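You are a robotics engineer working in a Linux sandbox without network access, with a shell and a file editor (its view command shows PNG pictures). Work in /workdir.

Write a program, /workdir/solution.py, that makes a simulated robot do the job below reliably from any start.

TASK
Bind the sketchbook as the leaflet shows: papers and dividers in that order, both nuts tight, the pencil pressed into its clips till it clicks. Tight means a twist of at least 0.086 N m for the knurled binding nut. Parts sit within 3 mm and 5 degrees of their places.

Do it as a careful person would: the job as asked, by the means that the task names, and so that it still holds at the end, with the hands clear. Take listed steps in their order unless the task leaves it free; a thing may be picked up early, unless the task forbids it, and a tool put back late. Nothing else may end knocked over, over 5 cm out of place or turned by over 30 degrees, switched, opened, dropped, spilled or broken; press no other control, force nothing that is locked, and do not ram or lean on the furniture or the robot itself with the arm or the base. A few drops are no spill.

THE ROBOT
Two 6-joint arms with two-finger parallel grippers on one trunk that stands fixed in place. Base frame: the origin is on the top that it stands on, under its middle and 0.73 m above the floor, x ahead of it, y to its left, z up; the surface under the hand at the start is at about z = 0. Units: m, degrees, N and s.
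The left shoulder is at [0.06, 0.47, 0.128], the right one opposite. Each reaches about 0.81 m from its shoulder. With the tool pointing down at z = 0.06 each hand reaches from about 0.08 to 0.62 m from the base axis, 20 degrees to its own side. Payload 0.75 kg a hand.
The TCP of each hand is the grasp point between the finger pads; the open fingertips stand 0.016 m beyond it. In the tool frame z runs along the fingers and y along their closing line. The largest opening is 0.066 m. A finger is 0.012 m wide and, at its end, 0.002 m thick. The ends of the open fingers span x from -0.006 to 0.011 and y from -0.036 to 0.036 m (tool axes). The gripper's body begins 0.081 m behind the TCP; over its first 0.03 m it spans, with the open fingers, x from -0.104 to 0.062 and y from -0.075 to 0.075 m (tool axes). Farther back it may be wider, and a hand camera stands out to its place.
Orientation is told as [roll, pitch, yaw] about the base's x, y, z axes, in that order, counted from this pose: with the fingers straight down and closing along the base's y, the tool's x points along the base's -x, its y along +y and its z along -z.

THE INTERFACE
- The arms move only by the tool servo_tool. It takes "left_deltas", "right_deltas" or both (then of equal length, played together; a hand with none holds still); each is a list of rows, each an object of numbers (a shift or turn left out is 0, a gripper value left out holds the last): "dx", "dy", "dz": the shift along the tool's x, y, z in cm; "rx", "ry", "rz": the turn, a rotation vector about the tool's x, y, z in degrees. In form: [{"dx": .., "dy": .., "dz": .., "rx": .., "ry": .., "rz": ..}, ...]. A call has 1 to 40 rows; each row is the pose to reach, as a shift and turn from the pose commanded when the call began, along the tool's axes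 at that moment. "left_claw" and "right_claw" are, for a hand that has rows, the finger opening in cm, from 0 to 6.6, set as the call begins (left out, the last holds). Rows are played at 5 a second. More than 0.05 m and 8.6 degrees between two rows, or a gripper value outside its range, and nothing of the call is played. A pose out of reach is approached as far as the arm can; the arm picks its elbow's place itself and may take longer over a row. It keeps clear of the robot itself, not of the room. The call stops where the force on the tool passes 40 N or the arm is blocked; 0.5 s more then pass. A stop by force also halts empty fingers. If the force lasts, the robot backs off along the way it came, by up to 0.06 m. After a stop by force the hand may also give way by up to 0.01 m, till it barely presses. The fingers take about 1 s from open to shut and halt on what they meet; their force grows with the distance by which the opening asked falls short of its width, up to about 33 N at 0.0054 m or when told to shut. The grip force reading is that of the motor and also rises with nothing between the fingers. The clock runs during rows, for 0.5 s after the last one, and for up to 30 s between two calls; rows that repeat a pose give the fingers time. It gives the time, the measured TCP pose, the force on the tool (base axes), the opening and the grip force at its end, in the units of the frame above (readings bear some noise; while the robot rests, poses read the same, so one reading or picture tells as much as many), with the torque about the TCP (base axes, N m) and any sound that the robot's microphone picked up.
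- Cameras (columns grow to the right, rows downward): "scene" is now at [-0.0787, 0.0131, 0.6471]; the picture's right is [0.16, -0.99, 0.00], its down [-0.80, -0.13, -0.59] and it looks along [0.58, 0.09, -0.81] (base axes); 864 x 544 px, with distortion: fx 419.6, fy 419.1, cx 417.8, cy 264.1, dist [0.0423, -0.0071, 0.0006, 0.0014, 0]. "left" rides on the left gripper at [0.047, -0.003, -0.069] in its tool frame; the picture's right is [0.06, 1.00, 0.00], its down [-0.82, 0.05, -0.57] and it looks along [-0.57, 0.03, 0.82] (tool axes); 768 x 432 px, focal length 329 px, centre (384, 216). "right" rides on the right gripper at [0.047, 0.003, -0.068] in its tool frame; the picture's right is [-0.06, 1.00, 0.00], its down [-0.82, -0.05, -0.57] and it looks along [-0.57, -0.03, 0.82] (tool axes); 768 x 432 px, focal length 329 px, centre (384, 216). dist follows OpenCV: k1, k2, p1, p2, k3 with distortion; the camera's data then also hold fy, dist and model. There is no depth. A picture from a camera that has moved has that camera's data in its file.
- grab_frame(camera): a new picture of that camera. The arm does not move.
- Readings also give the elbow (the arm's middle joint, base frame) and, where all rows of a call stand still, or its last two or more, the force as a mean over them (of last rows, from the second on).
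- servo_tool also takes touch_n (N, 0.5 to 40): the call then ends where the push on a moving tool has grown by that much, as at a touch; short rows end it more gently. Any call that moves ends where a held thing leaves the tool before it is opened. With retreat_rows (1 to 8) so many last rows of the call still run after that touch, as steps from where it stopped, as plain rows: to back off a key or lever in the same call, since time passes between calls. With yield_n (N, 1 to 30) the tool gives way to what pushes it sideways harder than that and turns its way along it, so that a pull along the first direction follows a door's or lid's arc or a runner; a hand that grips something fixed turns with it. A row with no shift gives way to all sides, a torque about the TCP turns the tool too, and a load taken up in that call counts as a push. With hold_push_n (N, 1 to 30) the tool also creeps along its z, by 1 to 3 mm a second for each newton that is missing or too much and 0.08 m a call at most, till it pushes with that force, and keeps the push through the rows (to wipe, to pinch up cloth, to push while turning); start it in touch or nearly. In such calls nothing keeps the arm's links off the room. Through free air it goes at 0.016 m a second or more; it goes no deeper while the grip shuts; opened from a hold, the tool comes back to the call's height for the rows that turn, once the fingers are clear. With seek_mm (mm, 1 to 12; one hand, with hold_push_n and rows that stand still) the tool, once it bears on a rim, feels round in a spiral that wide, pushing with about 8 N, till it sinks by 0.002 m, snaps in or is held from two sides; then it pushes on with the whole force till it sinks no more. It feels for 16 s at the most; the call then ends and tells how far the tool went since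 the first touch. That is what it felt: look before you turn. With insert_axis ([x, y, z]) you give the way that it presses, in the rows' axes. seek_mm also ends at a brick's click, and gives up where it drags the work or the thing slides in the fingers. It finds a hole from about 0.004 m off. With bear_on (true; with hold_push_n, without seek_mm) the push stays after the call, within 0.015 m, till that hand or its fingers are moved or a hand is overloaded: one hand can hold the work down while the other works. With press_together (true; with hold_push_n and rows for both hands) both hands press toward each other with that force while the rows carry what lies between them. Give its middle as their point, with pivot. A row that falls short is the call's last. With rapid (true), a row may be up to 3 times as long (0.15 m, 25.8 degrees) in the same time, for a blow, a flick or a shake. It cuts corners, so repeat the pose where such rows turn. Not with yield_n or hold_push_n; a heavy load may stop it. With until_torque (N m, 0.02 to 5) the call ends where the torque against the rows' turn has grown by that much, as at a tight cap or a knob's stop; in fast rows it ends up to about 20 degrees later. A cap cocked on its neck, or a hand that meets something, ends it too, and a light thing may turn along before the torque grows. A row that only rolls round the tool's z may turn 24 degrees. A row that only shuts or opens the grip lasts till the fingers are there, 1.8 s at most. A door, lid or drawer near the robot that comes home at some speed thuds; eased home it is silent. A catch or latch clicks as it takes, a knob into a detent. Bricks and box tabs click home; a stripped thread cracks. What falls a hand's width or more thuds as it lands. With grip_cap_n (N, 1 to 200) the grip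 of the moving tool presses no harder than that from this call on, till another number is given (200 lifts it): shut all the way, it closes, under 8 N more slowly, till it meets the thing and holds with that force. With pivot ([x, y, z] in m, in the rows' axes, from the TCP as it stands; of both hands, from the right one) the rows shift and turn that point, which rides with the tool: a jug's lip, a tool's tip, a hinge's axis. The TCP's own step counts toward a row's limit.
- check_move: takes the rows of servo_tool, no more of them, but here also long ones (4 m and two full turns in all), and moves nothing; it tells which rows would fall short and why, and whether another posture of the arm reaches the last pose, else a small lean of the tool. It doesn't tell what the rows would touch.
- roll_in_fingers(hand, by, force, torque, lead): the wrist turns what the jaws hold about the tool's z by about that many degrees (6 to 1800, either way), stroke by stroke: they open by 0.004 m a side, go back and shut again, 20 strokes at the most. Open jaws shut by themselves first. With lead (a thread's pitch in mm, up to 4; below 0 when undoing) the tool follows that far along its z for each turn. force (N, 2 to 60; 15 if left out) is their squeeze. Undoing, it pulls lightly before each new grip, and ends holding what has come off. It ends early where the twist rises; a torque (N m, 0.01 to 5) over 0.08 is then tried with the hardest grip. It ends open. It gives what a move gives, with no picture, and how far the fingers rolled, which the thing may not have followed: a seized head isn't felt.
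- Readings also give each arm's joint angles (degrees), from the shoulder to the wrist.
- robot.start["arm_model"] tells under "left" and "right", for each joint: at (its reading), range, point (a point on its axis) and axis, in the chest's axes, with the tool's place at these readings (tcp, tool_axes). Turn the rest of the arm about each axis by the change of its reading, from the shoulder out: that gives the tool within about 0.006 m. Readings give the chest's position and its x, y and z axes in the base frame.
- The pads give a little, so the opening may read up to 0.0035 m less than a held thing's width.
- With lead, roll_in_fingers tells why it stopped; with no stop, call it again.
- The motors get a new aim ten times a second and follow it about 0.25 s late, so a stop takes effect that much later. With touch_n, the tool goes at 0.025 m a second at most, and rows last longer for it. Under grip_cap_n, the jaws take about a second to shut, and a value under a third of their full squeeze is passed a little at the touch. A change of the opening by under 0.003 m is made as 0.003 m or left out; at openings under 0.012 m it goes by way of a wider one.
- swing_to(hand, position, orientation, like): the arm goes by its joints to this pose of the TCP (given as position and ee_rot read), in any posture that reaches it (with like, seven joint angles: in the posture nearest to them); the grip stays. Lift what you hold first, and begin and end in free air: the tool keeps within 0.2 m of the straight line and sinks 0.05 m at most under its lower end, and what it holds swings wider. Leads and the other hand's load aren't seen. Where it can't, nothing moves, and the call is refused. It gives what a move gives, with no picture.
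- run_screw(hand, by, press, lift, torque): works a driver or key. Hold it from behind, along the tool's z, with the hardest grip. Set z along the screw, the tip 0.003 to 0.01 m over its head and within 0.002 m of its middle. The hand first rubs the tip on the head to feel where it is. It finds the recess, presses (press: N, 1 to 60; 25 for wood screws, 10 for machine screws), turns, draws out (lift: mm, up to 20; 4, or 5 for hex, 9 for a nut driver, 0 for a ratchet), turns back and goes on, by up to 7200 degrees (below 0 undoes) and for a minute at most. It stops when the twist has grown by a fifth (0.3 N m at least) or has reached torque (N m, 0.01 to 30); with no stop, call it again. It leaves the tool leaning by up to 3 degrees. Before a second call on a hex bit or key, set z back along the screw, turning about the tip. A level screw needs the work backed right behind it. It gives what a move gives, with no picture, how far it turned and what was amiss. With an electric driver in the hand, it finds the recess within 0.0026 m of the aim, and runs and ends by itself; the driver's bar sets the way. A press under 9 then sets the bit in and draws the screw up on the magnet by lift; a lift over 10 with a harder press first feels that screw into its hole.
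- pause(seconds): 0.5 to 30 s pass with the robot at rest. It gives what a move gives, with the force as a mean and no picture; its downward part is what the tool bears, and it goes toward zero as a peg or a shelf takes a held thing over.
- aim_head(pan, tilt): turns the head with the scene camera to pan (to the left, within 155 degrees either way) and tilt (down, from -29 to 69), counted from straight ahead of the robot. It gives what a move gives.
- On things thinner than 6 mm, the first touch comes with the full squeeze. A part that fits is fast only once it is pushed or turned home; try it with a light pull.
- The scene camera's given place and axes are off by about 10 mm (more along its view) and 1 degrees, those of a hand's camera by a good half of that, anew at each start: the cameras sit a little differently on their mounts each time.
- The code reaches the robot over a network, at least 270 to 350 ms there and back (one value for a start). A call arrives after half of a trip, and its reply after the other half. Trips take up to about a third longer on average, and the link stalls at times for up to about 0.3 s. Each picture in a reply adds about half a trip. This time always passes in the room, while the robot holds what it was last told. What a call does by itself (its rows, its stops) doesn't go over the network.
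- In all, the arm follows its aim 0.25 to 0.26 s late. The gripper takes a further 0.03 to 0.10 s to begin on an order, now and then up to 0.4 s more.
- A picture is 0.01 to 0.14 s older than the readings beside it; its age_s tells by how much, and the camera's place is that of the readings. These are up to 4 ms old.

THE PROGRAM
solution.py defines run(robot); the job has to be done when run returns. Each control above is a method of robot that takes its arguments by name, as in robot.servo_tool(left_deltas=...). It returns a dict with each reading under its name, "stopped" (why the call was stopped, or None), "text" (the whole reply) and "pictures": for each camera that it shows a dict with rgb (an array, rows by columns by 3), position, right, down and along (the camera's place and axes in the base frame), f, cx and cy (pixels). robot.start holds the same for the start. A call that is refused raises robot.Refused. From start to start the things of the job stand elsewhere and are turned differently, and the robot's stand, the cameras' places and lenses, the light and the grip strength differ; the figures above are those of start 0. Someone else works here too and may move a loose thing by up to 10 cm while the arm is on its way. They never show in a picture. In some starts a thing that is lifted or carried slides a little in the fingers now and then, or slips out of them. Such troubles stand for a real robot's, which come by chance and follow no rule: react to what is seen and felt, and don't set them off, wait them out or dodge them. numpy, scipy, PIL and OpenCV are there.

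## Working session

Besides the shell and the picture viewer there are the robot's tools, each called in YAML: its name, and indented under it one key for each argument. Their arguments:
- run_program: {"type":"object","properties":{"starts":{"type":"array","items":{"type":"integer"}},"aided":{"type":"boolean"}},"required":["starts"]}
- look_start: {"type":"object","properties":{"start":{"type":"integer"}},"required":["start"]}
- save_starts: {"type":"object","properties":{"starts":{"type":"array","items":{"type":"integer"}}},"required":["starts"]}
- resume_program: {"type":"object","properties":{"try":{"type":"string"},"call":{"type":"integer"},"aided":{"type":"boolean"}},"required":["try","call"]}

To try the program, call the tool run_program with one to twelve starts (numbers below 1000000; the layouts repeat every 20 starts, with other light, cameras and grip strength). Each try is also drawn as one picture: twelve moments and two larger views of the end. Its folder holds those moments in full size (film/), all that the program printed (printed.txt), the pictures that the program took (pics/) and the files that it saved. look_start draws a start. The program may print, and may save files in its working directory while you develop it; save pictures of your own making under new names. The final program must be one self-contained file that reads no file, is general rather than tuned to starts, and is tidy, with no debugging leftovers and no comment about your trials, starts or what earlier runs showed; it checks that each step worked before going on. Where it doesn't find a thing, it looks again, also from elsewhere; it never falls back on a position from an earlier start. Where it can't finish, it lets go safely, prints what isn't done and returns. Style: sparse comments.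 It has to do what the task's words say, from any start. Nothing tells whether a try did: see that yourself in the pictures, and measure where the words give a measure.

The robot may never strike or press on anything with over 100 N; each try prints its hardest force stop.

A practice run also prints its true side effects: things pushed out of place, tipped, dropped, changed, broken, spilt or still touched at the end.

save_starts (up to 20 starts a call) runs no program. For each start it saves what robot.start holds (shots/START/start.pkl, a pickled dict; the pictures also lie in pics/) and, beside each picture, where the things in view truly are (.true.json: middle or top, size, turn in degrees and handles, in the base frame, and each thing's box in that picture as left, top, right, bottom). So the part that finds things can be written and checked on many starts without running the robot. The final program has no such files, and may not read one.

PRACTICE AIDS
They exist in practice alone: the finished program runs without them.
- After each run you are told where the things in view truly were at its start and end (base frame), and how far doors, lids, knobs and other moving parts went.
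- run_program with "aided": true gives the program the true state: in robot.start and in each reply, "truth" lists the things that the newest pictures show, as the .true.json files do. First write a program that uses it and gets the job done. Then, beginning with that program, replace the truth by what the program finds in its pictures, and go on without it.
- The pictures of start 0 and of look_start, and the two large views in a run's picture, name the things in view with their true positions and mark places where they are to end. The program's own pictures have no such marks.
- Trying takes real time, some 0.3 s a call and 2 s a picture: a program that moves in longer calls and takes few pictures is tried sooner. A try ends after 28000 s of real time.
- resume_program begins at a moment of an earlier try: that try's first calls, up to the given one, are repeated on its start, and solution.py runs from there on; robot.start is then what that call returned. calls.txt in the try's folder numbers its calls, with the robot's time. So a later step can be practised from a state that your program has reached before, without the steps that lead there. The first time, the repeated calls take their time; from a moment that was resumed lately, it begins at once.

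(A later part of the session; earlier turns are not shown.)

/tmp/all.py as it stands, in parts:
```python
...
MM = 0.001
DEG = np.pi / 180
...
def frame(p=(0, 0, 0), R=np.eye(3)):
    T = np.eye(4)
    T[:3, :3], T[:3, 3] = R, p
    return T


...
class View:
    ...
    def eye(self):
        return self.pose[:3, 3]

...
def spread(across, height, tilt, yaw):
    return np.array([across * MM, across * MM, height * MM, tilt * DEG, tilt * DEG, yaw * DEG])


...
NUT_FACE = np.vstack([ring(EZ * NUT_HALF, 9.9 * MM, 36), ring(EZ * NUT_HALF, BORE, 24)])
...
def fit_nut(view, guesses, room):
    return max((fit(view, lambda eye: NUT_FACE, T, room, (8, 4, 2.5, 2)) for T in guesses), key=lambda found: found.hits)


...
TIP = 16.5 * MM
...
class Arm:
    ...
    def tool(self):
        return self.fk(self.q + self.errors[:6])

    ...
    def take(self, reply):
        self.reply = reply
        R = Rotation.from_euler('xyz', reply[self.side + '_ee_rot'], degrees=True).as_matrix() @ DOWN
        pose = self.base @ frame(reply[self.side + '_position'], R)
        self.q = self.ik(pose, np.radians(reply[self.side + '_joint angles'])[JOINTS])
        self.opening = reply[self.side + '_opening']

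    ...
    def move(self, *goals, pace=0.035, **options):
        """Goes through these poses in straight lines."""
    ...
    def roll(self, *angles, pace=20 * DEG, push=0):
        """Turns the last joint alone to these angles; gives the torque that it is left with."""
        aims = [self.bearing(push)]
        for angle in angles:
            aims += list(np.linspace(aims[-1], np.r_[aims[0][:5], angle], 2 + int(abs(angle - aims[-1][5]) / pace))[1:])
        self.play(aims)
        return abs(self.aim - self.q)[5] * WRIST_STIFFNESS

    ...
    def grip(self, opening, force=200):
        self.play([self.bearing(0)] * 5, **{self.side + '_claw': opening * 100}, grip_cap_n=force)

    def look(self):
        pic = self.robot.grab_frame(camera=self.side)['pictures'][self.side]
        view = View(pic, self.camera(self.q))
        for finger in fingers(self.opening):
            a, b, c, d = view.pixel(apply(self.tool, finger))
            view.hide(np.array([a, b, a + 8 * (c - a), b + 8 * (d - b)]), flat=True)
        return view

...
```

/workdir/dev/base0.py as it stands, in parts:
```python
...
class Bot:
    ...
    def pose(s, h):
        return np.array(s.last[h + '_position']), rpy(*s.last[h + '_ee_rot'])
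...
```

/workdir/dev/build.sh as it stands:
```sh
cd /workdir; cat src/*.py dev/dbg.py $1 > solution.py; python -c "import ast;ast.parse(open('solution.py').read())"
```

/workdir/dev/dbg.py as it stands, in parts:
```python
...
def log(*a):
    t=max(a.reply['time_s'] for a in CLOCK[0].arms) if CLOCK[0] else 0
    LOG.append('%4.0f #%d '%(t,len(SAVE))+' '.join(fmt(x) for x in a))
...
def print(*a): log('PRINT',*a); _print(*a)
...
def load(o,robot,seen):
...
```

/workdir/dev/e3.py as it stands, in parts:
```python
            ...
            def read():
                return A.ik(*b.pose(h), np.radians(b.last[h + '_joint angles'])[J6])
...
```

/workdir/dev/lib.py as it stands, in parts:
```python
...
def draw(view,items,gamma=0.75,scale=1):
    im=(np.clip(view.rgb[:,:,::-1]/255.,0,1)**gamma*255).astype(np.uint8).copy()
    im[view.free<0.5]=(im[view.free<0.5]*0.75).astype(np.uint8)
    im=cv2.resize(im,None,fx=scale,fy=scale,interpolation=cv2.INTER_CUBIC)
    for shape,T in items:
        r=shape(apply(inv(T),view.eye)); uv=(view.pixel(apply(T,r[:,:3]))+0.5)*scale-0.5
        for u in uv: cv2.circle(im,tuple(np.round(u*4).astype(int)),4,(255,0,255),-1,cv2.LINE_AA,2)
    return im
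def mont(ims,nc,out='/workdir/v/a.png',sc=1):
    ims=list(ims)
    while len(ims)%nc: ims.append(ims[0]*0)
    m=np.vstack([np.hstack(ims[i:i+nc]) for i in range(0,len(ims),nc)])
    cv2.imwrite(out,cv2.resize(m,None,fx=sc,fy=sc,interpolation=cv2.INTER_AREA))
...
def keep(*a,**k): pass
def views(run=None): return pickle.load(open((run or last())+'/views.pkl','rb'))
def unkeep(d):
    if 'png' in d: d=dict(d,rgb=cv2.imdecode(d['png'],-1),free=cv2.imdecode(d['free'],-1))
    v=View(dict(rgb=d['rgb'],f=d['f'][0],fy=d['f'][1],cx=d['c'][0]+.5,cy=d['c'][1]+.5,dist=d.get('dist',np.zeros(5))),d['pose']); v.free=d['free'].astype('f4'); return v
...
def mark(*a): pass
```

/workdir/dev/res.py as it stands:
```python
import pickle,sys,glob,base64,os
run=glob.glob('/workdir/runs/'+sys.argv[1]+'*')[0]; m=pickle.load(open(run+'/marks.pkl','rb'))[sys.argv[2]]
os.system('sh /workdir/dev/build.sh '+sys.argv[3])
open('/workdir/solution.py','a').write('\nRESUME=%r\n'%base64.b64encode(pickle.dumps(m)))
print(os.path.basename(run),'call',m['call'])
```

View /workdir/v/a.png

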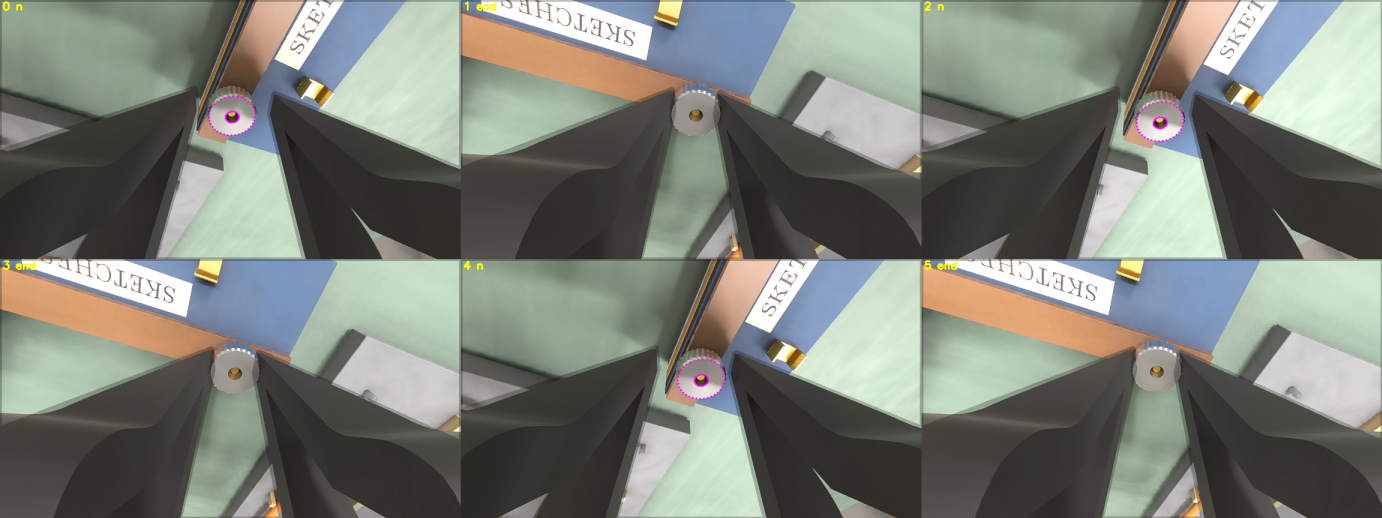

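```bash
cd /workdir; cat runs/024_start2/log.txt | grep twist; python - <<'E'
import json,glob
t=json.load(open(glob.glob('shots/2/pics/*scene*.true.json')[0]))
t=t if isinstance(t,list) else t.get('things',t)
for x in t:
    if 'nut' in x['name'] or 'pencil' in x['name'] or 'front' in x['name']: print(x)
E
cat > dev/x5.py <<'E'
def resumed(self):
    a=self.left; b=self.right; book=self.book; robot=self.robot
    a.take(robot.start); b.take(robot.start)
    b.grip(0,20); log('holder',b.opening*1e3)
    nut=np.array([0.2585,0.098,0.0485])
    def truth():
        r=robot.grab_frame(camera='left')
        return [(t['name'][:5],t['centre'],t.get('turn',t.get('yaw'))) for t in r['truth'] if 'nut' in t['name'] and t['centre'][2]>0.04 or 'strip' in t['name']]
    for s in range(7):
        a.roll(171*DEG)
        v=a.look(); f=fit_nut(v,[frame(nut+np.array([x,y,0])*MM) for x in (-4,-2,0,2,4) for y in (-4,-2,0,2,4)],spread(3,0.7,0.5,0.01)); nut=f.pose[:3,3]; log('nut',f.share,nut*1e3); keep('n',v,T=f.pose,shape='lambda e:NUT_FACE')
        goal=frame([*nut[:2],0.0445+TIP],a.tool[:3,:3]); a.move(goal,pace=0.005); a.grip(0); log(truth())
        for k in range(4):
            t=a.roll(a.aim[5]-24*DEG,pace=8*DEG)
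            x=[l for l in a.reply['text'].split('\n') if not l.startswith(('left','right','time','chest','head','truth'))]
            log('   ',t,a.reply['left_torque'][2],a.q[5]/DEG,a.reply['left_grasp_force'],truth(),str(x)[:150])
        a.grip(34*MM); mark(self,'t%d'%s)
    a.roll(171*DEG)
    log('free',[a.roll(a.aim[5]-24*DEG,pace=8*DEG) for k in range(5)])
E
python dev/res.py 024 s15 dev/x5.py
```

```text
 687 #15     twist 0 0.10 0.12 0.02 19.20 [-0.45 1.07 -2.54] []
 697 #15     twist 1 0.08 0.12 -0.01 19.60 [0.86 -0.42 0.91] []
 706 #15     twist 2 0.10 0.02 0.04 19.60 [1.47 -0.24 0.56] []
 718 #16     twist 3 0.07 0.11 0.06 19.20 [-0.86 0.09 -0.53] []
 727 #16     twist 4 0.13 0.03 0.07 19.60 [0.43 0.40 -0.70] []
 737 #16     twist 5 0.13 0.10 0.07 19.60 [0.51 -0.59 0.21] []
 748 #17     twist 6 0.04 0.11 -0.03 19.60 [-0.29 0.14 -1.47] []
 759 #17     twist 7 0.06 0.09 -0.03 19.60 [0.58 -0.80 1.11] []
 770 #17     twist 8 0.12 0.11 0.04 20.00 [0.65 -0.24 -0.65] []
 780 #18     twist 9 0.08 0.08 0.09 19.60 [0.44 1.40 -0.46] []
 791 #18     twist 10 0.13 0.07 0.06 19.60 [0.69 -2.09 0.87] []
 802 #18     twist 11 0.13 0.04 0.08 19.60 [0.08 -0.94 -0.58] []
 811 #19     twist 12 0.15 0.11 0.09 19.60 [0.45 -0.00 -1.38] []
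 821 #19     twist 13 0.09 0.14 0.07 19.60 [0.77 -0.13 0.66] []
 830 #19     twist 14 0.11 0.16 0.14 20.00 [1.17 -0.16 0.00] []
 841 #20     twist 15 0.04 0.09 -0.03 19.60 [-0.41 -0.10 -0.51] []
 850 #20     twist 16 0.14 0.08 -0.03 19.20 [0.46 -0.41 -1.38] []
 861 #20     twist 17 0.09 0.08 0.09 20.00 [0.67 0.40 -0.16] []
 872 #21     twist 18 0.21 0.11 0.24 19.60 [-0.15 -1.05 1.44] []
    twist = arm.roll(end, pace=12 * DEG)
{'name': 'front cover', 'centre': [0.407, -0.256, 0.033], 'size': [0.16, 0.056, 0.013], 'yaw': -95.0, 'tilt': 0, 'foot_top_z': [0.026, 0.039], 'box': [531, 217, 612, 250]}
{'name': 'walnut spine strip', 'centre': [0.332, -0.124, 0.028], 'size': [0.16, 0.016, 0.004], 'yaw': -5.0, 'tilt': 0, 'foot_top_z': [0.026, 0.03], 'box': [501, 228, 513, 295]}
{'name': 'knurled binding nut', 'centre': [0.245, 0.18, 0.025], 'size': [0.021, 0.021, 0.013], 'yaw': -90.0, 'tilt': 0, 'foot_top_z': [0.018, 0.031], 'box': [345, 280, 356, 292]}
{'name': 'knurled binding nut', 'centre': [0.3, 0.18, 0.025], 'size': [0.021, 0.021, 0.013], 'yaw': -90.0, 'tilt': 0, 'foot_top_z': [0.018, 0.031], 'box': [351, 257, 361, 268]}
{'name': 'orange pocket pencil', 'centre': [0.405, 0.18, 0.029], 'size': [0.12, 0.008, 0.008], 'yaw': 0.0, 'tilt': 0, 'foot_top_z': [0.025, 0.033], 'box': [358, 200, 369, 245]}
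024_start2 call 472
```

resume_program:
  try: "024_start2"
  call: 472
  aided: true

```text
start 2: the program ran to its end; ended at 977 s after 105 calls; force stops 0; side effects: book black is still touched; book yellow is still touched; book front is still touched; picture: runs/026_start2/film.png
truly, at the start (base frame, m): back cover middle [0.319, -0.018, 0.025], turned -166.0 degrees; white paper block middle [0.344, 0.305, 0.03], turned -90.0 degrees; red divider card middle [0.32, -0.248, 0.027], turned -95.0 degrees; brown paper block middle [0.431, 0.305, 0.03], turned -90.0 degrees; yellow divider card middle [0.233, -0.24, 0.027], turned -95.0 degrees; black paper block middle [0.257, 0.305, 0.03], turned -90.0 degrees; front cover middle [0.407, -0.256, 0.033], turned -95.0 degrees; walnut spine strip middle [0.332, -0.124, 0.028], turned -5.0 degrees; knurled binding nut middle [0.245, 0.18, 0.025], turned -90.0 degrees; knurled binding nut middle [0.3, 0.18, 0.025], turned -90.0 degrees; orange pocket pencil middle [0.405, 0.18, 0.029], turned 0.0 degrees; cover parts board middle [0.328, -0.22, 0.016], turned -95.0 degrees; paper parts board middle [0.35, 0.275, 0.016], turned -90.0 degrees; leaflet middle [0.618, -0.011, 0.133], turned -90.0 degrees
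truly, at the end (base frame, m): back cover middle [0.226, 0.034, 0.025], turned -89.0 degrees; white paper block middle [0.226, 0.034, 0.008], turned -89.0 degrees; red divider card middle [0.227, 0.03, 0.013], turned -89.0 degrees; brown paper block middle [0.227, 0.033, 0.018], turned -89.0 degrees; yellow divider card middle [0.227, 0.03, 0.023], turned -89.0 degrees; black paper block middle [0.227, 0.034, 0.028], turned -89.0 degrees; front cover middle [0.227, 0.034, 0.039], turned -89.0 degrees; walnut spine strip middle [0.246, 0.034, 0.038], turned 91.0 degrees; knurled binding nut middle [0.245, 0.089, 0.046], turned 143.0 degrees; knurled binding nut middle [0.3, 0.18, 0.025], turned -90.0 degrees; orange pocket pencil middle [0.405, 0.18, 0.029], turned 0.0 degrees; cover parts board middle [0.328, -0.22, 0.016], turned -95.0 degrees; paper parts board middle [0.35, 0.275, 0.016], turned -90.0 degrees; leaflet middle [0.618, -0.011, 0.133], turned -90.0 degrees
```

```bash
cd /workdir; cat $(ls -d runs/* | tail -1)/log.txt
```

```text
 845 #0 holder 56.00
 847 #0 nut 1.00 [260.8 98.4 48.3]
 851 #1 [('walnu', [0.247, 0.034, 0.038], 91.0), ('knurl', [0.246, 0.088, 0.047], 76.0)]
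 853 #1     0.09 0.03 146.73 25.30 [('walnu', [0.247, 0.034, 0.038], 91.0), ('knurl', [0.245, 0.088, 0.047], 52.0)] []
 856 #1     0.09 0.03 122.76 26.60 [('walnu', [0.246, 0.034, 0.038], 91.0), ('knurl', [0.245, 0.089, 0.047], 27.0)] []
 858 #1     0.06 0.15 98.58 26.30 [('walnu', [0.246, 0.034, 0.038], 91.0), ('knurl', [0.245, 0.089, 0.047], 2.0)] []
 860 #1     0.08 0.05 74.72 26.10 [('walnu', [0.246, 0.034, 0.039], 91.0), ('knurl', [0.244, 0.089, 0.047], -22.0)] []
 862 #1 MARK t0 call 487
 864 #1 nut 1.00 [258.6 99.7 48.0]
 868 #2 [('walnu', [0.245, 0.034, 0.038], 92.0), ('knurl', [0.244, 0.089, 0.047], -21.0)]
 870 #2     0.07 0.05 147.02 26.10 [('walnu', [0.245, 0.034, 0.038], 92.0), ('knurl', [0.244, 0.089, 0.047], -46.0)] []
 873 #2     0.11 0.09 123.24 26.20 [('walnu', [0.245, 0.034, 0.038], 92.0), ('knurl', [0.243, 0.09, 0.047], -70.0)] []
 875 #2     0.09 0.11 99.14 26.00 [('walnu', [0.244, 0.035, 0.039], 92.0), ('knurl', [0.243, 0.09, 0.047], -94.0)] []
 877 #2     0.17 0.13 75.58 25.70 [('walnu', [0.244, 0.035, 0.039], 92.0), ('knurl', [0.242, 0.09, 0.047], -117.0)] []
 879 #2 MARK t1 call 501
 881 #2 nut 0.97 [257.0 100.4 48.0]
 885 #3 [('walnu', [0.245, 0.034, 0.038], 92.0), ('knurl', [0.243, 0.09, 0.047], -117.0)]
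 888 #3     0.12 0.16 147.53 26.30 [('walnu', [0.245, 0.035, 0.038], 92.0), ('knurl', [0.243, 0.09, 0.046], -137.0)] []
 890 #3     0.13 0.13 123.54 26.60 [('walnu', [0.244, 0.035, 0.038], 91.0), ('knurl', [0.243, 0.09, 0.046], -159.0)] []
 892 #3     0.18 0.22 99.86 26.10 [('walnu', [0.244, 0.035, 0.038], 92.0), ('knurl', [0.242, 0.09, 0.046], 180.0)] []
 894 #3     0.17 0.17 75.82 25.90 [('walnu', [0.243, 0.035, 0.038], 92.0), ('knurl', [0.242, 0.09, 0.046], 171.0)] []
 896 #3 MARK t2 call 515
 899 #3 nut 0.98 [257.4 100.5 47.7]
 903 #4 [('walnu', [0.244, 0.035, 0.038], 92.0), ('knurl', [0.243, 0.09, 0.046], 171.0)]
 905 #4     0.18 0.24 148.06 25.90 [('walnu', [0.245, 0.035, 0.038], 91.0), ('knurl', [0.244, 0.09, 0.046], 161.0)] []
 907 #4     0.27 0.30 124.53 25.70 [('walnu', [0.245, 0.034, 0.038], 91.0), ('knurl', [0.244, 0.09, 0.046], 159.0)] []
 909 #4     0.19 0.23 100.08 25.90 [('walnu', [0.243, 0.035, 0.038], 92.0), ('knurl', [0.242, 0.09, 0.046], 158.0)] []
 912 #4     0.19 0.17 76.08 26.10 [('walnu', [0.242, 0.036, 0.038], 92.0), ('knurl', [0.24, 0.091, 0.046], 157.0)] []
 914 #4 MARK t3 call 529
 916 #4 nut 0.98 [257.4 100.2 47.6]
 920 #5 [('walnu', [0.245, 0.034, 0.038], 92.0), ('knurl', [0.243, 0.09, 0.046], 156.0)]
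 922 #5     0.11 0.22 148.05 26.60 [('walnu', [0.245, 0.034, 0.038], 91.0), ('knurl', [0.244, 0.09, 0.046], 155.0)] []
 925 #5     0.12 0.04 124.08 26.70 [('walnu', [0.245, 0.034, 0.038], 91.0), ('knurl', [0.245, 0.089, 0.046], 153.0)] []
 927 #5     0.15 0.09 100.27 26.30 [('walnu', [0.245, 0.034, 0.038], 91.0), ('knurl', [0.244, 0.089, 0.046], 152.0)] []
 929 #5     0.17 0.11 76.38 26.00 [('walnu', [0.245, 0.034, 0.038], 91.0), ('knurl', [0.244, 0.09, 0.046], 151.0)] []
 932 #5 MARK t4 call 543
 934 #5 nut 0.97 [258.6 100.0 47.6]
 938 #6 [('walnu', [0.245, 0.034, 0.038], 91.0), ('knurl', [0.244, 0.089, 0.046], 151.0)]
 940 #6     0.13 0.09 147.91 26.50 [('walnu', [0.246, 0.034, 0.038], 91.0), ('knurl', [0.245, 0.089, 0.046], 150.0)] []
 942 #6     0.12 0.09 123.86 25.50 [('walnu', [0.246, 0.034, 0.038], 91.0), ('knurl', [0.245, 0.089, 0.046], 149.0)] []
 944 #6     0.11 0.09 99.82 26.10 [('walnu', [0.244, 0.034, 0.038], 91.0), ('knurl', [0.243, 0.09, 0.046], 148.0)] []
 946 #6     0.15 0.09 76.02 26.10 [('walnu', [0.242, 0.035, 0.038], 92.0), ('knurl', [0.24, 0.091, 0.047], 148.0)] []
 949 #6 MARK t5 call 557
 951 #6 nut 1.00 [258.0 100.0 47.7]
 955 #7 [('walnu', [0.245, 0.034, 0.038], 91.0), ('knurl', [0.244, 0.089, 0.046], 148.0)]
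 957 #7     0.12 0.23 147.49 25.70 [('walnu', [0.245, 0.034, 0.038], 91.0), ('knurl', [0.245, 0.089, 0.046], 146.0)] []
 960 #7     0.13 0.24 123.58 25.90 [('walnu', [0.245, 0.034, 0.038], 91.0), ('knurl', [0.245, 0.089, 0.046], 145.0)] []
 962 #7     0.15 0.13 99.69 26.10 [('walnu', [0.244, 0.034, 0.038], 91.0), ('knurl', [0.243, 0.09, 0.046], 144.0)] []
 964 #7     0.13 0.07 75.55 25.70 [('walnu', [0.242, 0.035, 0.038], 92.0), ('knurl', [0.24, 0.09, 0.046], 144.0)] []
 966 #7 MARK t6 call 571
 977 #7 free [0.07 0.08 0.05 0.10 0.01]
```

```bash
cd /workdir; cat > dev/x5.py <<'E'
def resumed(self):
    a=self.left; b=self.right; book=self.book; robot=self.robot
    a.take(robot.start); b.take(robot.start)
    nut=np.array([0.2585,0.098,0.048])
    def truth():
        r=robot.grab_frame(camera='left')
        return [(t['name'][:5],t['centre'],t.get('turn',t.get('yaw'))) for t in r['truth'] if 'nut' in t['name'] and t['centre'][2]>0.04]
    def text(): return [l for l in a.reply['text'].split('\n') if not l.startswith(('left','right','time','chest','head','truth'))]
    def regrip(z=0.0445):
        nonlocal nut
        a.grip(34*MM); a.roll(150*DEG)
        v=a.look(); f=fit_nut(v,[frame(nut+np.array([x,y,0])*MM) for x in (-4,-2,0,2,4) for y in (-4,-2,0,2,4)],spread(3,0.7,0.5,0.01)); nut=f.pose[:3,3]
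        a.move(frame([*nut[:2],z+TIP],a.tool[:3,:3]),pace=0.005); a.grip(0); log('grip',a.reply['left_grasp_force'],a.opening*1e3,truth())
    for s in range(6):
        regrip()
        o=[a.roll(a.aim[5]-4*DEG,pace=4*DEG) for k in range(10)]
        log('small',o,np.mean(o),truth())
        if s==1: break
    a.grip(34*MM); a.roll(150*DEG); o=[a.roll(a.aim[5]-4*DEG,pace=4*DEG) for k in range(20)]; log('free',o,np.mean(o))
    regrip(); o=[a.roll(a.aim[5]-24*DEG,pace=24*DEG) for k in range(3)]; log('fast',o,truth())
    regrip(0.0415); o=[a.roll(a.aim[5]-4*DEG,pace=4*DEG) for k in range(10)]; log('deep',o,np.mean(o),truth())
    for lim in (0.2,0.15,0.12,0.09,0.06,0.04):
        regrip()
        a.take(robot.servo_tool(left_deltas=[dict(rz=3.0*(k+1)) for k in range(20)],until_torque=lim))
        log('until',lim,a.reply['stopped'],a.q[5]/DEG,a.reply['left_torque'],truth())
        if a.reply['stopped']: break
        a.aim=a.aim-np.eye(6)[5]*60*DEG
    for lim in (0.09,0.13):
        a.take(robot.roll_in_fingers(hand='left',by=120,force=40,torque=lim,lead=0.8))
        log('rif',lim,a.reply['stopped'],text(),truth())
E
python dev/res.py 024 s15 dev/x5.py >/dev/null; python dev/res.py 026 t6 dev/x5.py
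```

```text
026_start2 call 571
```

resume_program:
  try: "026_start2"
  call: 571
  aided: true

```text
start 2: the program ran to its end; ended at 1149 s after 111 calls; force stops 0; side effects: book black is still touched; book yellow is still touched; book front is still touched; picture: runs/027_start2/film.png
truly, at the start (base frame, m): back cover middle [0.319, -0.018, 0.025], turned -166.0 degrees; white paper block middle [0.344, 0.305, 0.03], turned -90.0 degrees; red divider card middle [0.32, -0.248, 0.027], turned -95.0 degrees; brown paper block middle [0.431, 0.305, 0.03], turned -90.0 degrees; yellow divider card middle [0.233, -0.24, 0.027], turned -95.0 degrees; black paper block middle [0.257, 0.305, 0.03], turned -90.0 degrees; front cover middle [0.407, -0.256, 0.033], turned -95.0 degrees; walnut spine strip middle [0.332, -0.124, 0.028], turned -5.0 degrees; knurled binding nut middle [0.245, 0.18, 0.025], turned -90.0 degrees; knurled binding nut middle [0.3, 0.18, 0.025], turned -90.0 degrees; orange pocket pencil middle [0.405, 0.18, 0.029], turned 0.0 degrees; cover parts board middle [0.328, -0.22, 0.016], turned -95.0 degrees; paper parts board middle [0.35, 0.275, 0.016], turned -90.0 degrees; leaflet middle [0.618, -0.011, 0.133], turned -90.0 degrees
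truly, at the end (base frame, m): back cover middle [0.226, 0.034, 0.025], turned -89.0 degrees; white paper block middle [0.226, 0.034, 0.008], turned -89.0 degrees; red divider card middle [0.227, 0.03, 0.013], turned -89.0 degrees; brown paper block middle [0.227, 0.033, 0.018], turned -89.0 degrees; yellow divider card middle [0.227, 0.03, 0.023], turned -89.0 degrees; black paper block middle [0.227, 0.034, 0.028], turned -89.0 degrees; front cover middle [0.227, 0.034, 0.039], turned -89.0 degrees; walnut spine strip middle [0.246, 0.034, 0.038], turned 91.0 degrees; knurled binding nut middle [0.245, 0.089, 0.046], turned 109.0 degrees; knurled binding nut middle [0.3, 0.18, 0.025], turned -90.0 degrees; orange pocket pencil middle [0.405, 0.18, 0.029], turned 0.0 degrees; cover parts board middle [0.328, -0.22, 0.016], turned -95.0 degrees; paper parts board middle [0.35, 0.275, 0.016], turned -90.0 degrees; leaflet middle [0.618, -0.011, 0.133], turned -90.0 degrees
```

```bash
cd /workdir; cat $(ls -d runs/* | tail -1)/log.txt
```

```text
 974 #0 grip 26.20 19.60 [('knurl', [0.243, 0.09, 0.046], 144.0)]
 989 #0 small [0.17 0.14 0.12 0.14 0.19 0.25 0.20 0.18 0.14 0.11] 0.16 [('knurl', [0.246, 0.089, 0.047], 138.0)]
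 997 #0 grip 26.00 19.60 [('knurl', [0.245, 0.089, 0.046], 138.0)]
1012 #0 small [0.19 0.23 0.21 0.11 0.15 0.21 0.23 0.24 0.21 0.13] 0.19 [('knurl', [0.246, 0.089, 0.046], 131.0)]
1043 #0 free [0.09 0.12 0.09 0.09 0.09 0.09 0.12 0.11 0.09 0.08 0.10 0.10 0.11 0.10 0.11 0.07 0.10 0.06 0.06 0.09] 0.09
1052 #0 grip 26.40 19.60 [('knurl', [0.244, 0.09, 0.046], 132.0)]
1057 #0 fast [0.26 0.17 0.22] [('knurl', [0.242, 0.091, 0.046], 130.0)]
1065 #0 grip 26.00 19.60 [('knurl', [0.245, 0.09, 0.046], 129.0)]
1080 #0 deep [0.14 0.18 0.24 0.24 0.22 0.19 0.20 0.14 0.16 0.15] 0.19 [('knurl', [0.245, 0.09, 0.046], 117.0)]
1087 #0 grip 26.00 19.60 [('knurl', [0.245, 0.09, 0.046], 117.0)]
1096 #0 until 0.20 None 90.49 [0.26 0.22 0.10] [('knurl', [0.246, 0.089, 0.046], 113.0)]
1103 #0 grip 26.20 20.00 [('knurl', [0.245, 0.09, 0.046], 113.0)]
1112 #0 until 0.15 None 89.37 [0.22 0.03 0.13] [('knurl', [0.243, 0.09, 0.046], 109.0)]
1120 #0 grip 26.40 20.00 [('knurl', [0.245, 0.089, 0.046], 109.0)]
1122 #0 until 0.12 stopped in row 3 (left hand): the torque grew by the amount asked; the commanded pose is now the measured one 143.33 [-0.13 -0.01 -0.08] [('knurl', [0.246, 0.089, 0.046], 109.0)]
1136 #0 rif 0.09 the twist at the wrist rose to the torque asked for ['fingers rolled: 11.0', 'strokes: 2', 'stopped: the twist at the wrist rose to the torque asked for'] [('knurl', [0.246, 0.089, 0.046], 110.0)]
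1149 #0 rif 0.13 the twist at the wrist rose to the torque asked for ['fingers rolled: 12.0', 'strokes: 2', 'stopped: the twist at the wrist rose to the torque asked for'] [('knurl', [0.245, 0.089, 0.046], 109.0)]
```

```bash
cd /workdir; cat dev/lib.py dev/show.py dev/x3.py dev/x2.py; ls runs; for r in 015 016 017; do python - <<E
import pickle,glob
for d in glob.glob('runs/$r*'):
    try: print(d,[ (i,v['tag']) for i,v in enumerate(pickle.load(open(d+'/views.pkl','rb')))][:30])
    except Exception as e: print(d,e)
E
done
```

```text
import pickle,glob,sys,time,os
open('/tmp/all.py','w').write(''.join(open(f).read() for f in sorted(glob.glob('/workdir/src/*.py')))); exec(compile(open('/tmp/all.py').read(),'/tmp/all.py','exec'))
np.set_printoptions(precision=2,suppress=True,linewidth=200)
class R_: pass
U6=np.r_[[1e3]*3,[1/DEG]*3]
def draw(view,items,gamma=0.75,scale=1):
    im=(np.clip(view.rgb[:,:,::-1]/255.,0,1)**gamma*255).astype(np.uint8).copy()
    im[view.free<0.5]=(im[view.free<0.5]*0.75).astype(np.uint8)
    im=cv2.resize(im,None,fx=scale,fy=scale,interpolation=cv2.INTER_CUBIC)
    for shape,T in items:
        r=shape(apply(inv(T),view.eye)); uv=(view.pixel(apply(T,r[:,:3]))+0.5)*scale-0.5
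        for u in uv: cv2.circle(im,tuple(np.round(u*4).astype(int)),4,(255,0,255),-1,cv2.LINE_AA,2)
    return im
def mont(ims,nc,out='/workdir/v/a.png',sc=1):
    ims=list(ims)
    while len(ims)%nc: ims.append(ims[0]*0)
    m=np.vstack([np.hstack(ims[i:i+nc]) for i in range(0,len(ims),nc)])
    cv2.imwrite(out,cv2.resize(m,None,fx=sc,fy=sc,interpolation=cv2.INTER_AREA))
def plot(series,w=480,h=320,title=''):
    im=np.full((h,w,3),255,np.uint8); X=np.concatenate([np.asarray(s[0],float) for s in series]); Y=np.concatenate([np.asarray(s[1],float) for s in series])
    x0,x1,y0,y1=X.min(),X.max()+1e-9,Y.min(),Y.max()+1e-9
    for k,(x,y) in enumerate(series):
        c=[(200,0,0),(0,0,200),(0,150,0),(0,0,0),(200,0,200)][k%5]
        P=np.c_[40+(np.asarray(x)-x0)/(x1-x0)*(w-50),h-20-(np.asarray(y)-y0)/(y1-y0)*(h-40)].astype(np.int32)
        cv2.polylines(im,[P],False,c,1,cv2.LINE_AA)
        for p in P: cv2.circle(im,tuple(int(v) for v in p),2,c,-1)
    for t,p in (('%.2f'%y1,(0,24)),('%.2f'%y0,(0,h-22)),('%.2f'%x0,(40,h-4)),('%.2f'%x1,(w-50,h-4)),(title,(w//2,12))): cv2.putText(im,t,p,0,0.4,(0,0,0))
    return im
def log(*a): print(*a)
def keep(*a,**k): pass
def views(run=None): return pickle.load(open((run or last())+'/views.pkl','rb'))
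def unkeep(d):
    if 'png' in d: d=dict(d,rgb=cv2.imdecode(d['png'],-1),free=cv2.imdecode(d['free'],-1))
    v=View(dict(rgb=d['rgb'],f=d['f'][0],fy=d['f'][1],cx=d['c'][0]+.5,cy=d['c'][1]+.5,dist=d.get('dist',np.zeros(5))),d['pose']); v.free=d['free'].astype('f4'); return v
def crop(v,items,at,scale=6,size=(384,384),gamma=0.75):
    u=np.round(v.pixel(at)).astype(int); w,h=size[0]//scale,size[1]//scale; x0,y0=u[0]-w//2,u[1]-h//2
    im=(np.clip(v.rgb[:,:,::-1]/255.,0,1)**gamma*255).astype(np.uint8); im=cv2.copyMakeBorder(im,400,400,400,400,0)
    x0=np.clip(x0,-399,v.rgb.shape[1]+399-w); y0=np.clip(y0,-399,v.rgb.shape[0]+399-h)
    im=cv2.resize(im[y0+400:y0+400+h,x0+400:x0+400+w],size,interpolation=cv2.INTER_CUBIC)
    for k,(shape,T) in enumerate(items):
        r=shape(apply(inv(T),v.eye)); uv=(v.pixel(apply(T,r[:,:3]))-[x0,y0]+0.5)*np.array(size)/[w,h]-0.5
        for p in uv: cv2.circle(im,tuple(np.round(p*4).astype(int)),5,[(255,0,255),(0,0,255),(255,255,0)][k%3],-1,cv2.LINE_AA,2)
    return im
def last(): return sorted(glob.glob('/workdir/runs/*'))[-1]
def mark(*a): pass
exec(open('/workdir/dev/lib.py').read())
run=glob.glob('/workdir/runs/'+sys.argv[1]+'*')[0]; S=views(run); ims=[]
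r=R_(); r.start=pickle.load(open('/workdir/shots/0/start.pkl','rb')); j=Job(r); L={l.name:l for l in j.leaves}
for k in sys.argv[4:]:
    d=S[int(k)]; v=unkeep(d); items=[]
    if 'leaf' in d: items=[(L[d['leaf']].shape,d['T'])]
    elif 'n' in d:
        b=Book(); b.leaves+=j.leaves[:d['n']-1]; items=[(b.shape,d['T'])]
    elif 'shape' in d: items=[(eval(d['shape']),T) for T in np.reshape(d['T'],(-1,4,4))]
    im=cv2.resize(draw(v,items),(768,432)); cv2.putText(im,k+' '+d['tag'],(4,16),0,0.6,(0,255,255),2); ims.append(im)
mont(ims,int(sys.argv[2]),sc=float(sys.argv[3]))
def resumed(self):
    a=self.left; book=self.book; robot=self.robot
    a.take(robot.start)
    for p,post in zip(([0.255,0.188],),POSTS):
        p=np.array([*p,BOARD+NUT_FOOT]); yaw=0
        a.grip(OPEN)
        self.travel(a,hand_down(p+EZ*0.06,yaw)); v=a.look()
        sc,T=match_nut([v],p,20*MM); log('nut',sc,T[:3,3]*1e3,tilt_of(T)/DEG)
        T=flat(v.ground(v.pixel(T[:3,3]),BOARD+NUT_FOOT),0)
        a.move(hand_down(T[:3,3]+EZ*0.03,yaw)); v=a.look()
        f=fit_nut(v,[T],spread(5,0.5,0.3,0.001)); T=f.pose; log('fit',f.share,T[:3,3]*1e3); keep('nut',v,T=T,shape='lambda e:NUT_FACE')
        goal=hand_down(T[:3,3]+EZ*(TIP-NUT_FOOT+2.5*MM),yaw)
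        a.grip(36*MM); a.land(goal,tolerance=0.5*MM,short=0.5*MM); log('at',a.miss(goal)*U6)
        held=inv(a.tool)@T; held[1,3]=0
        a.grip(0); a.move(shifted(a.tool,EZ*0.03),pace=0.01)
        self.start_nut(a,held,post); mark(self,'on%d'%(post[0]>0))
        self.tighten(a,post); mark(self,'tight%d'%(post[0]>0))
    mark(self,'nuts')
TRUTH={}
def do(self):
    robot=self.robot; gf=robot.grab_frame
    def grab(**k):
        r=gf(**k)
        for t in r.get('truth',[]): TRUTH[t['name']+(str(np.round(t['centre'],2)) if 'nut' in t['name'] else '')]=t
        return r
    class P:
        def __getattr__(s,n): return grab if n=='grab_frame' else getattr(robot,n)
    self.robot=self.left.robot=self.right.robot=P()
    for arm in self.arms:
        arm.swing(arm.solve(hand_down([0.3, 0.5 * arm.sign, 0.22], 0)))
        arm.find_fingers()
    self.survey()
    self.book.pose = self.spot(self.book.top, 0)
    self.place_book()
    a=self.left; self.calibrate(a)
    t=TRUTH['back cover']; D=self.book.pose@inv(flat([*t['centre'][:2],0],t['yaw']*DEG)); log('D',D[:3,3]*1e3,yaw_of(D)/DEG)
    for x in (0.14,0.25,0.36,0.45):
        self.travel(a,hand_down([x,0.2,0.18],0)); keep('scan',a.look(),tool=a.tool)
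    for k,t in list(TRUTH.items()):
        if 'nut' in k:
            p=apply(D,t['centre']); log(k,p*1e3,t)
            yaw=0 if p[0]<0.44 else -90*DEG if p[1]<0.3 else 90*DEG
            for h,dy in ((0.06,0),(0.032,0),(0.04,80*DEG)):
                if p[0]>0.44 and p[1]<0.3: h+=0.05
                try:
                    self.travel(a,hand_down(p+EZ*h,yaw+dy*(p[0]<0.44)),0.1*(h>0.05)); keep('nut',a.look(),p=p,tool=a.tool)
                except Trouble as e: print(e)
    t=TRUTH['orange pocket pencil']; p=apply(D,t['centre'])
    for h in (0.07,0.04):
        self.travel(a,hand_down(p+EZ*h-EX*0.02,t['yaw']*DEG),0.1*(h>0.05)); keep('pencil',a.look(),p=p,tool=a.tool)
    pickle.dump((TRUTH,D),open('truth.pkl','wb'))
Job.do=do
002_start0
003_start0
004_start0
005_start1
005_start2
005_start4
005_start9
006_start2
007_start2
008_start2
009_start2
010_start2
011_start2
012_start2
012_start7
013_start1
013_start10
013_start14
013_start18
013_start19
013_start5
013_start7
013_start8
014_start2
014_start3
015_start2
016_start2
017_start2
018_start2
019_start2
020_start2
021_start2
022_start2
023_start2
024_start2
025_start2
026_start2
027_start2
runs/015_start2 [(0, 'nut'), (1, 'held'), (2, 'held'), (3, 'posts'), (4, 'held'), (5, 'held'), (6, 'held'), (7, 'held')]
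runs/016_start2 [(0, 'nut'), (1, 'held'), (2, 'held'), (3, 'posts'), (4, 'held'), (5, 'held'), (6, 'held'), (7, 'held')]
runs/017_start2 [(0, 'nut'), (1, 'held'), (2, 'held'), (3, 'posts'), (4, 'held'), (5, 'held'), (6, 'held')]
```

```bash
cd /workdir; python - <<'E'
exec(open('dev/lib.py').read())
ims=[]
for s in (1,5,10):
    S=views('runs/013_start%d'%s)
    for d in S:
        if d['tag']=='pencil': ims.append(draw(unkeep(d),[]))
mont(ims,2,sc=0.9)
ims=[]
for s in (1,5,7,8,10,14,18,19):
    ims.append(draw(unkeep(views('runs/013_start%d'%s)[0]),[])[100:480,130:730])
ims.append(draw(unkeep(views('runs/014_start2')[-1]),[])[100:480,130:730])
mont(ims,3,'v/b.png',0.85)
E
```

```text
(no output)
```

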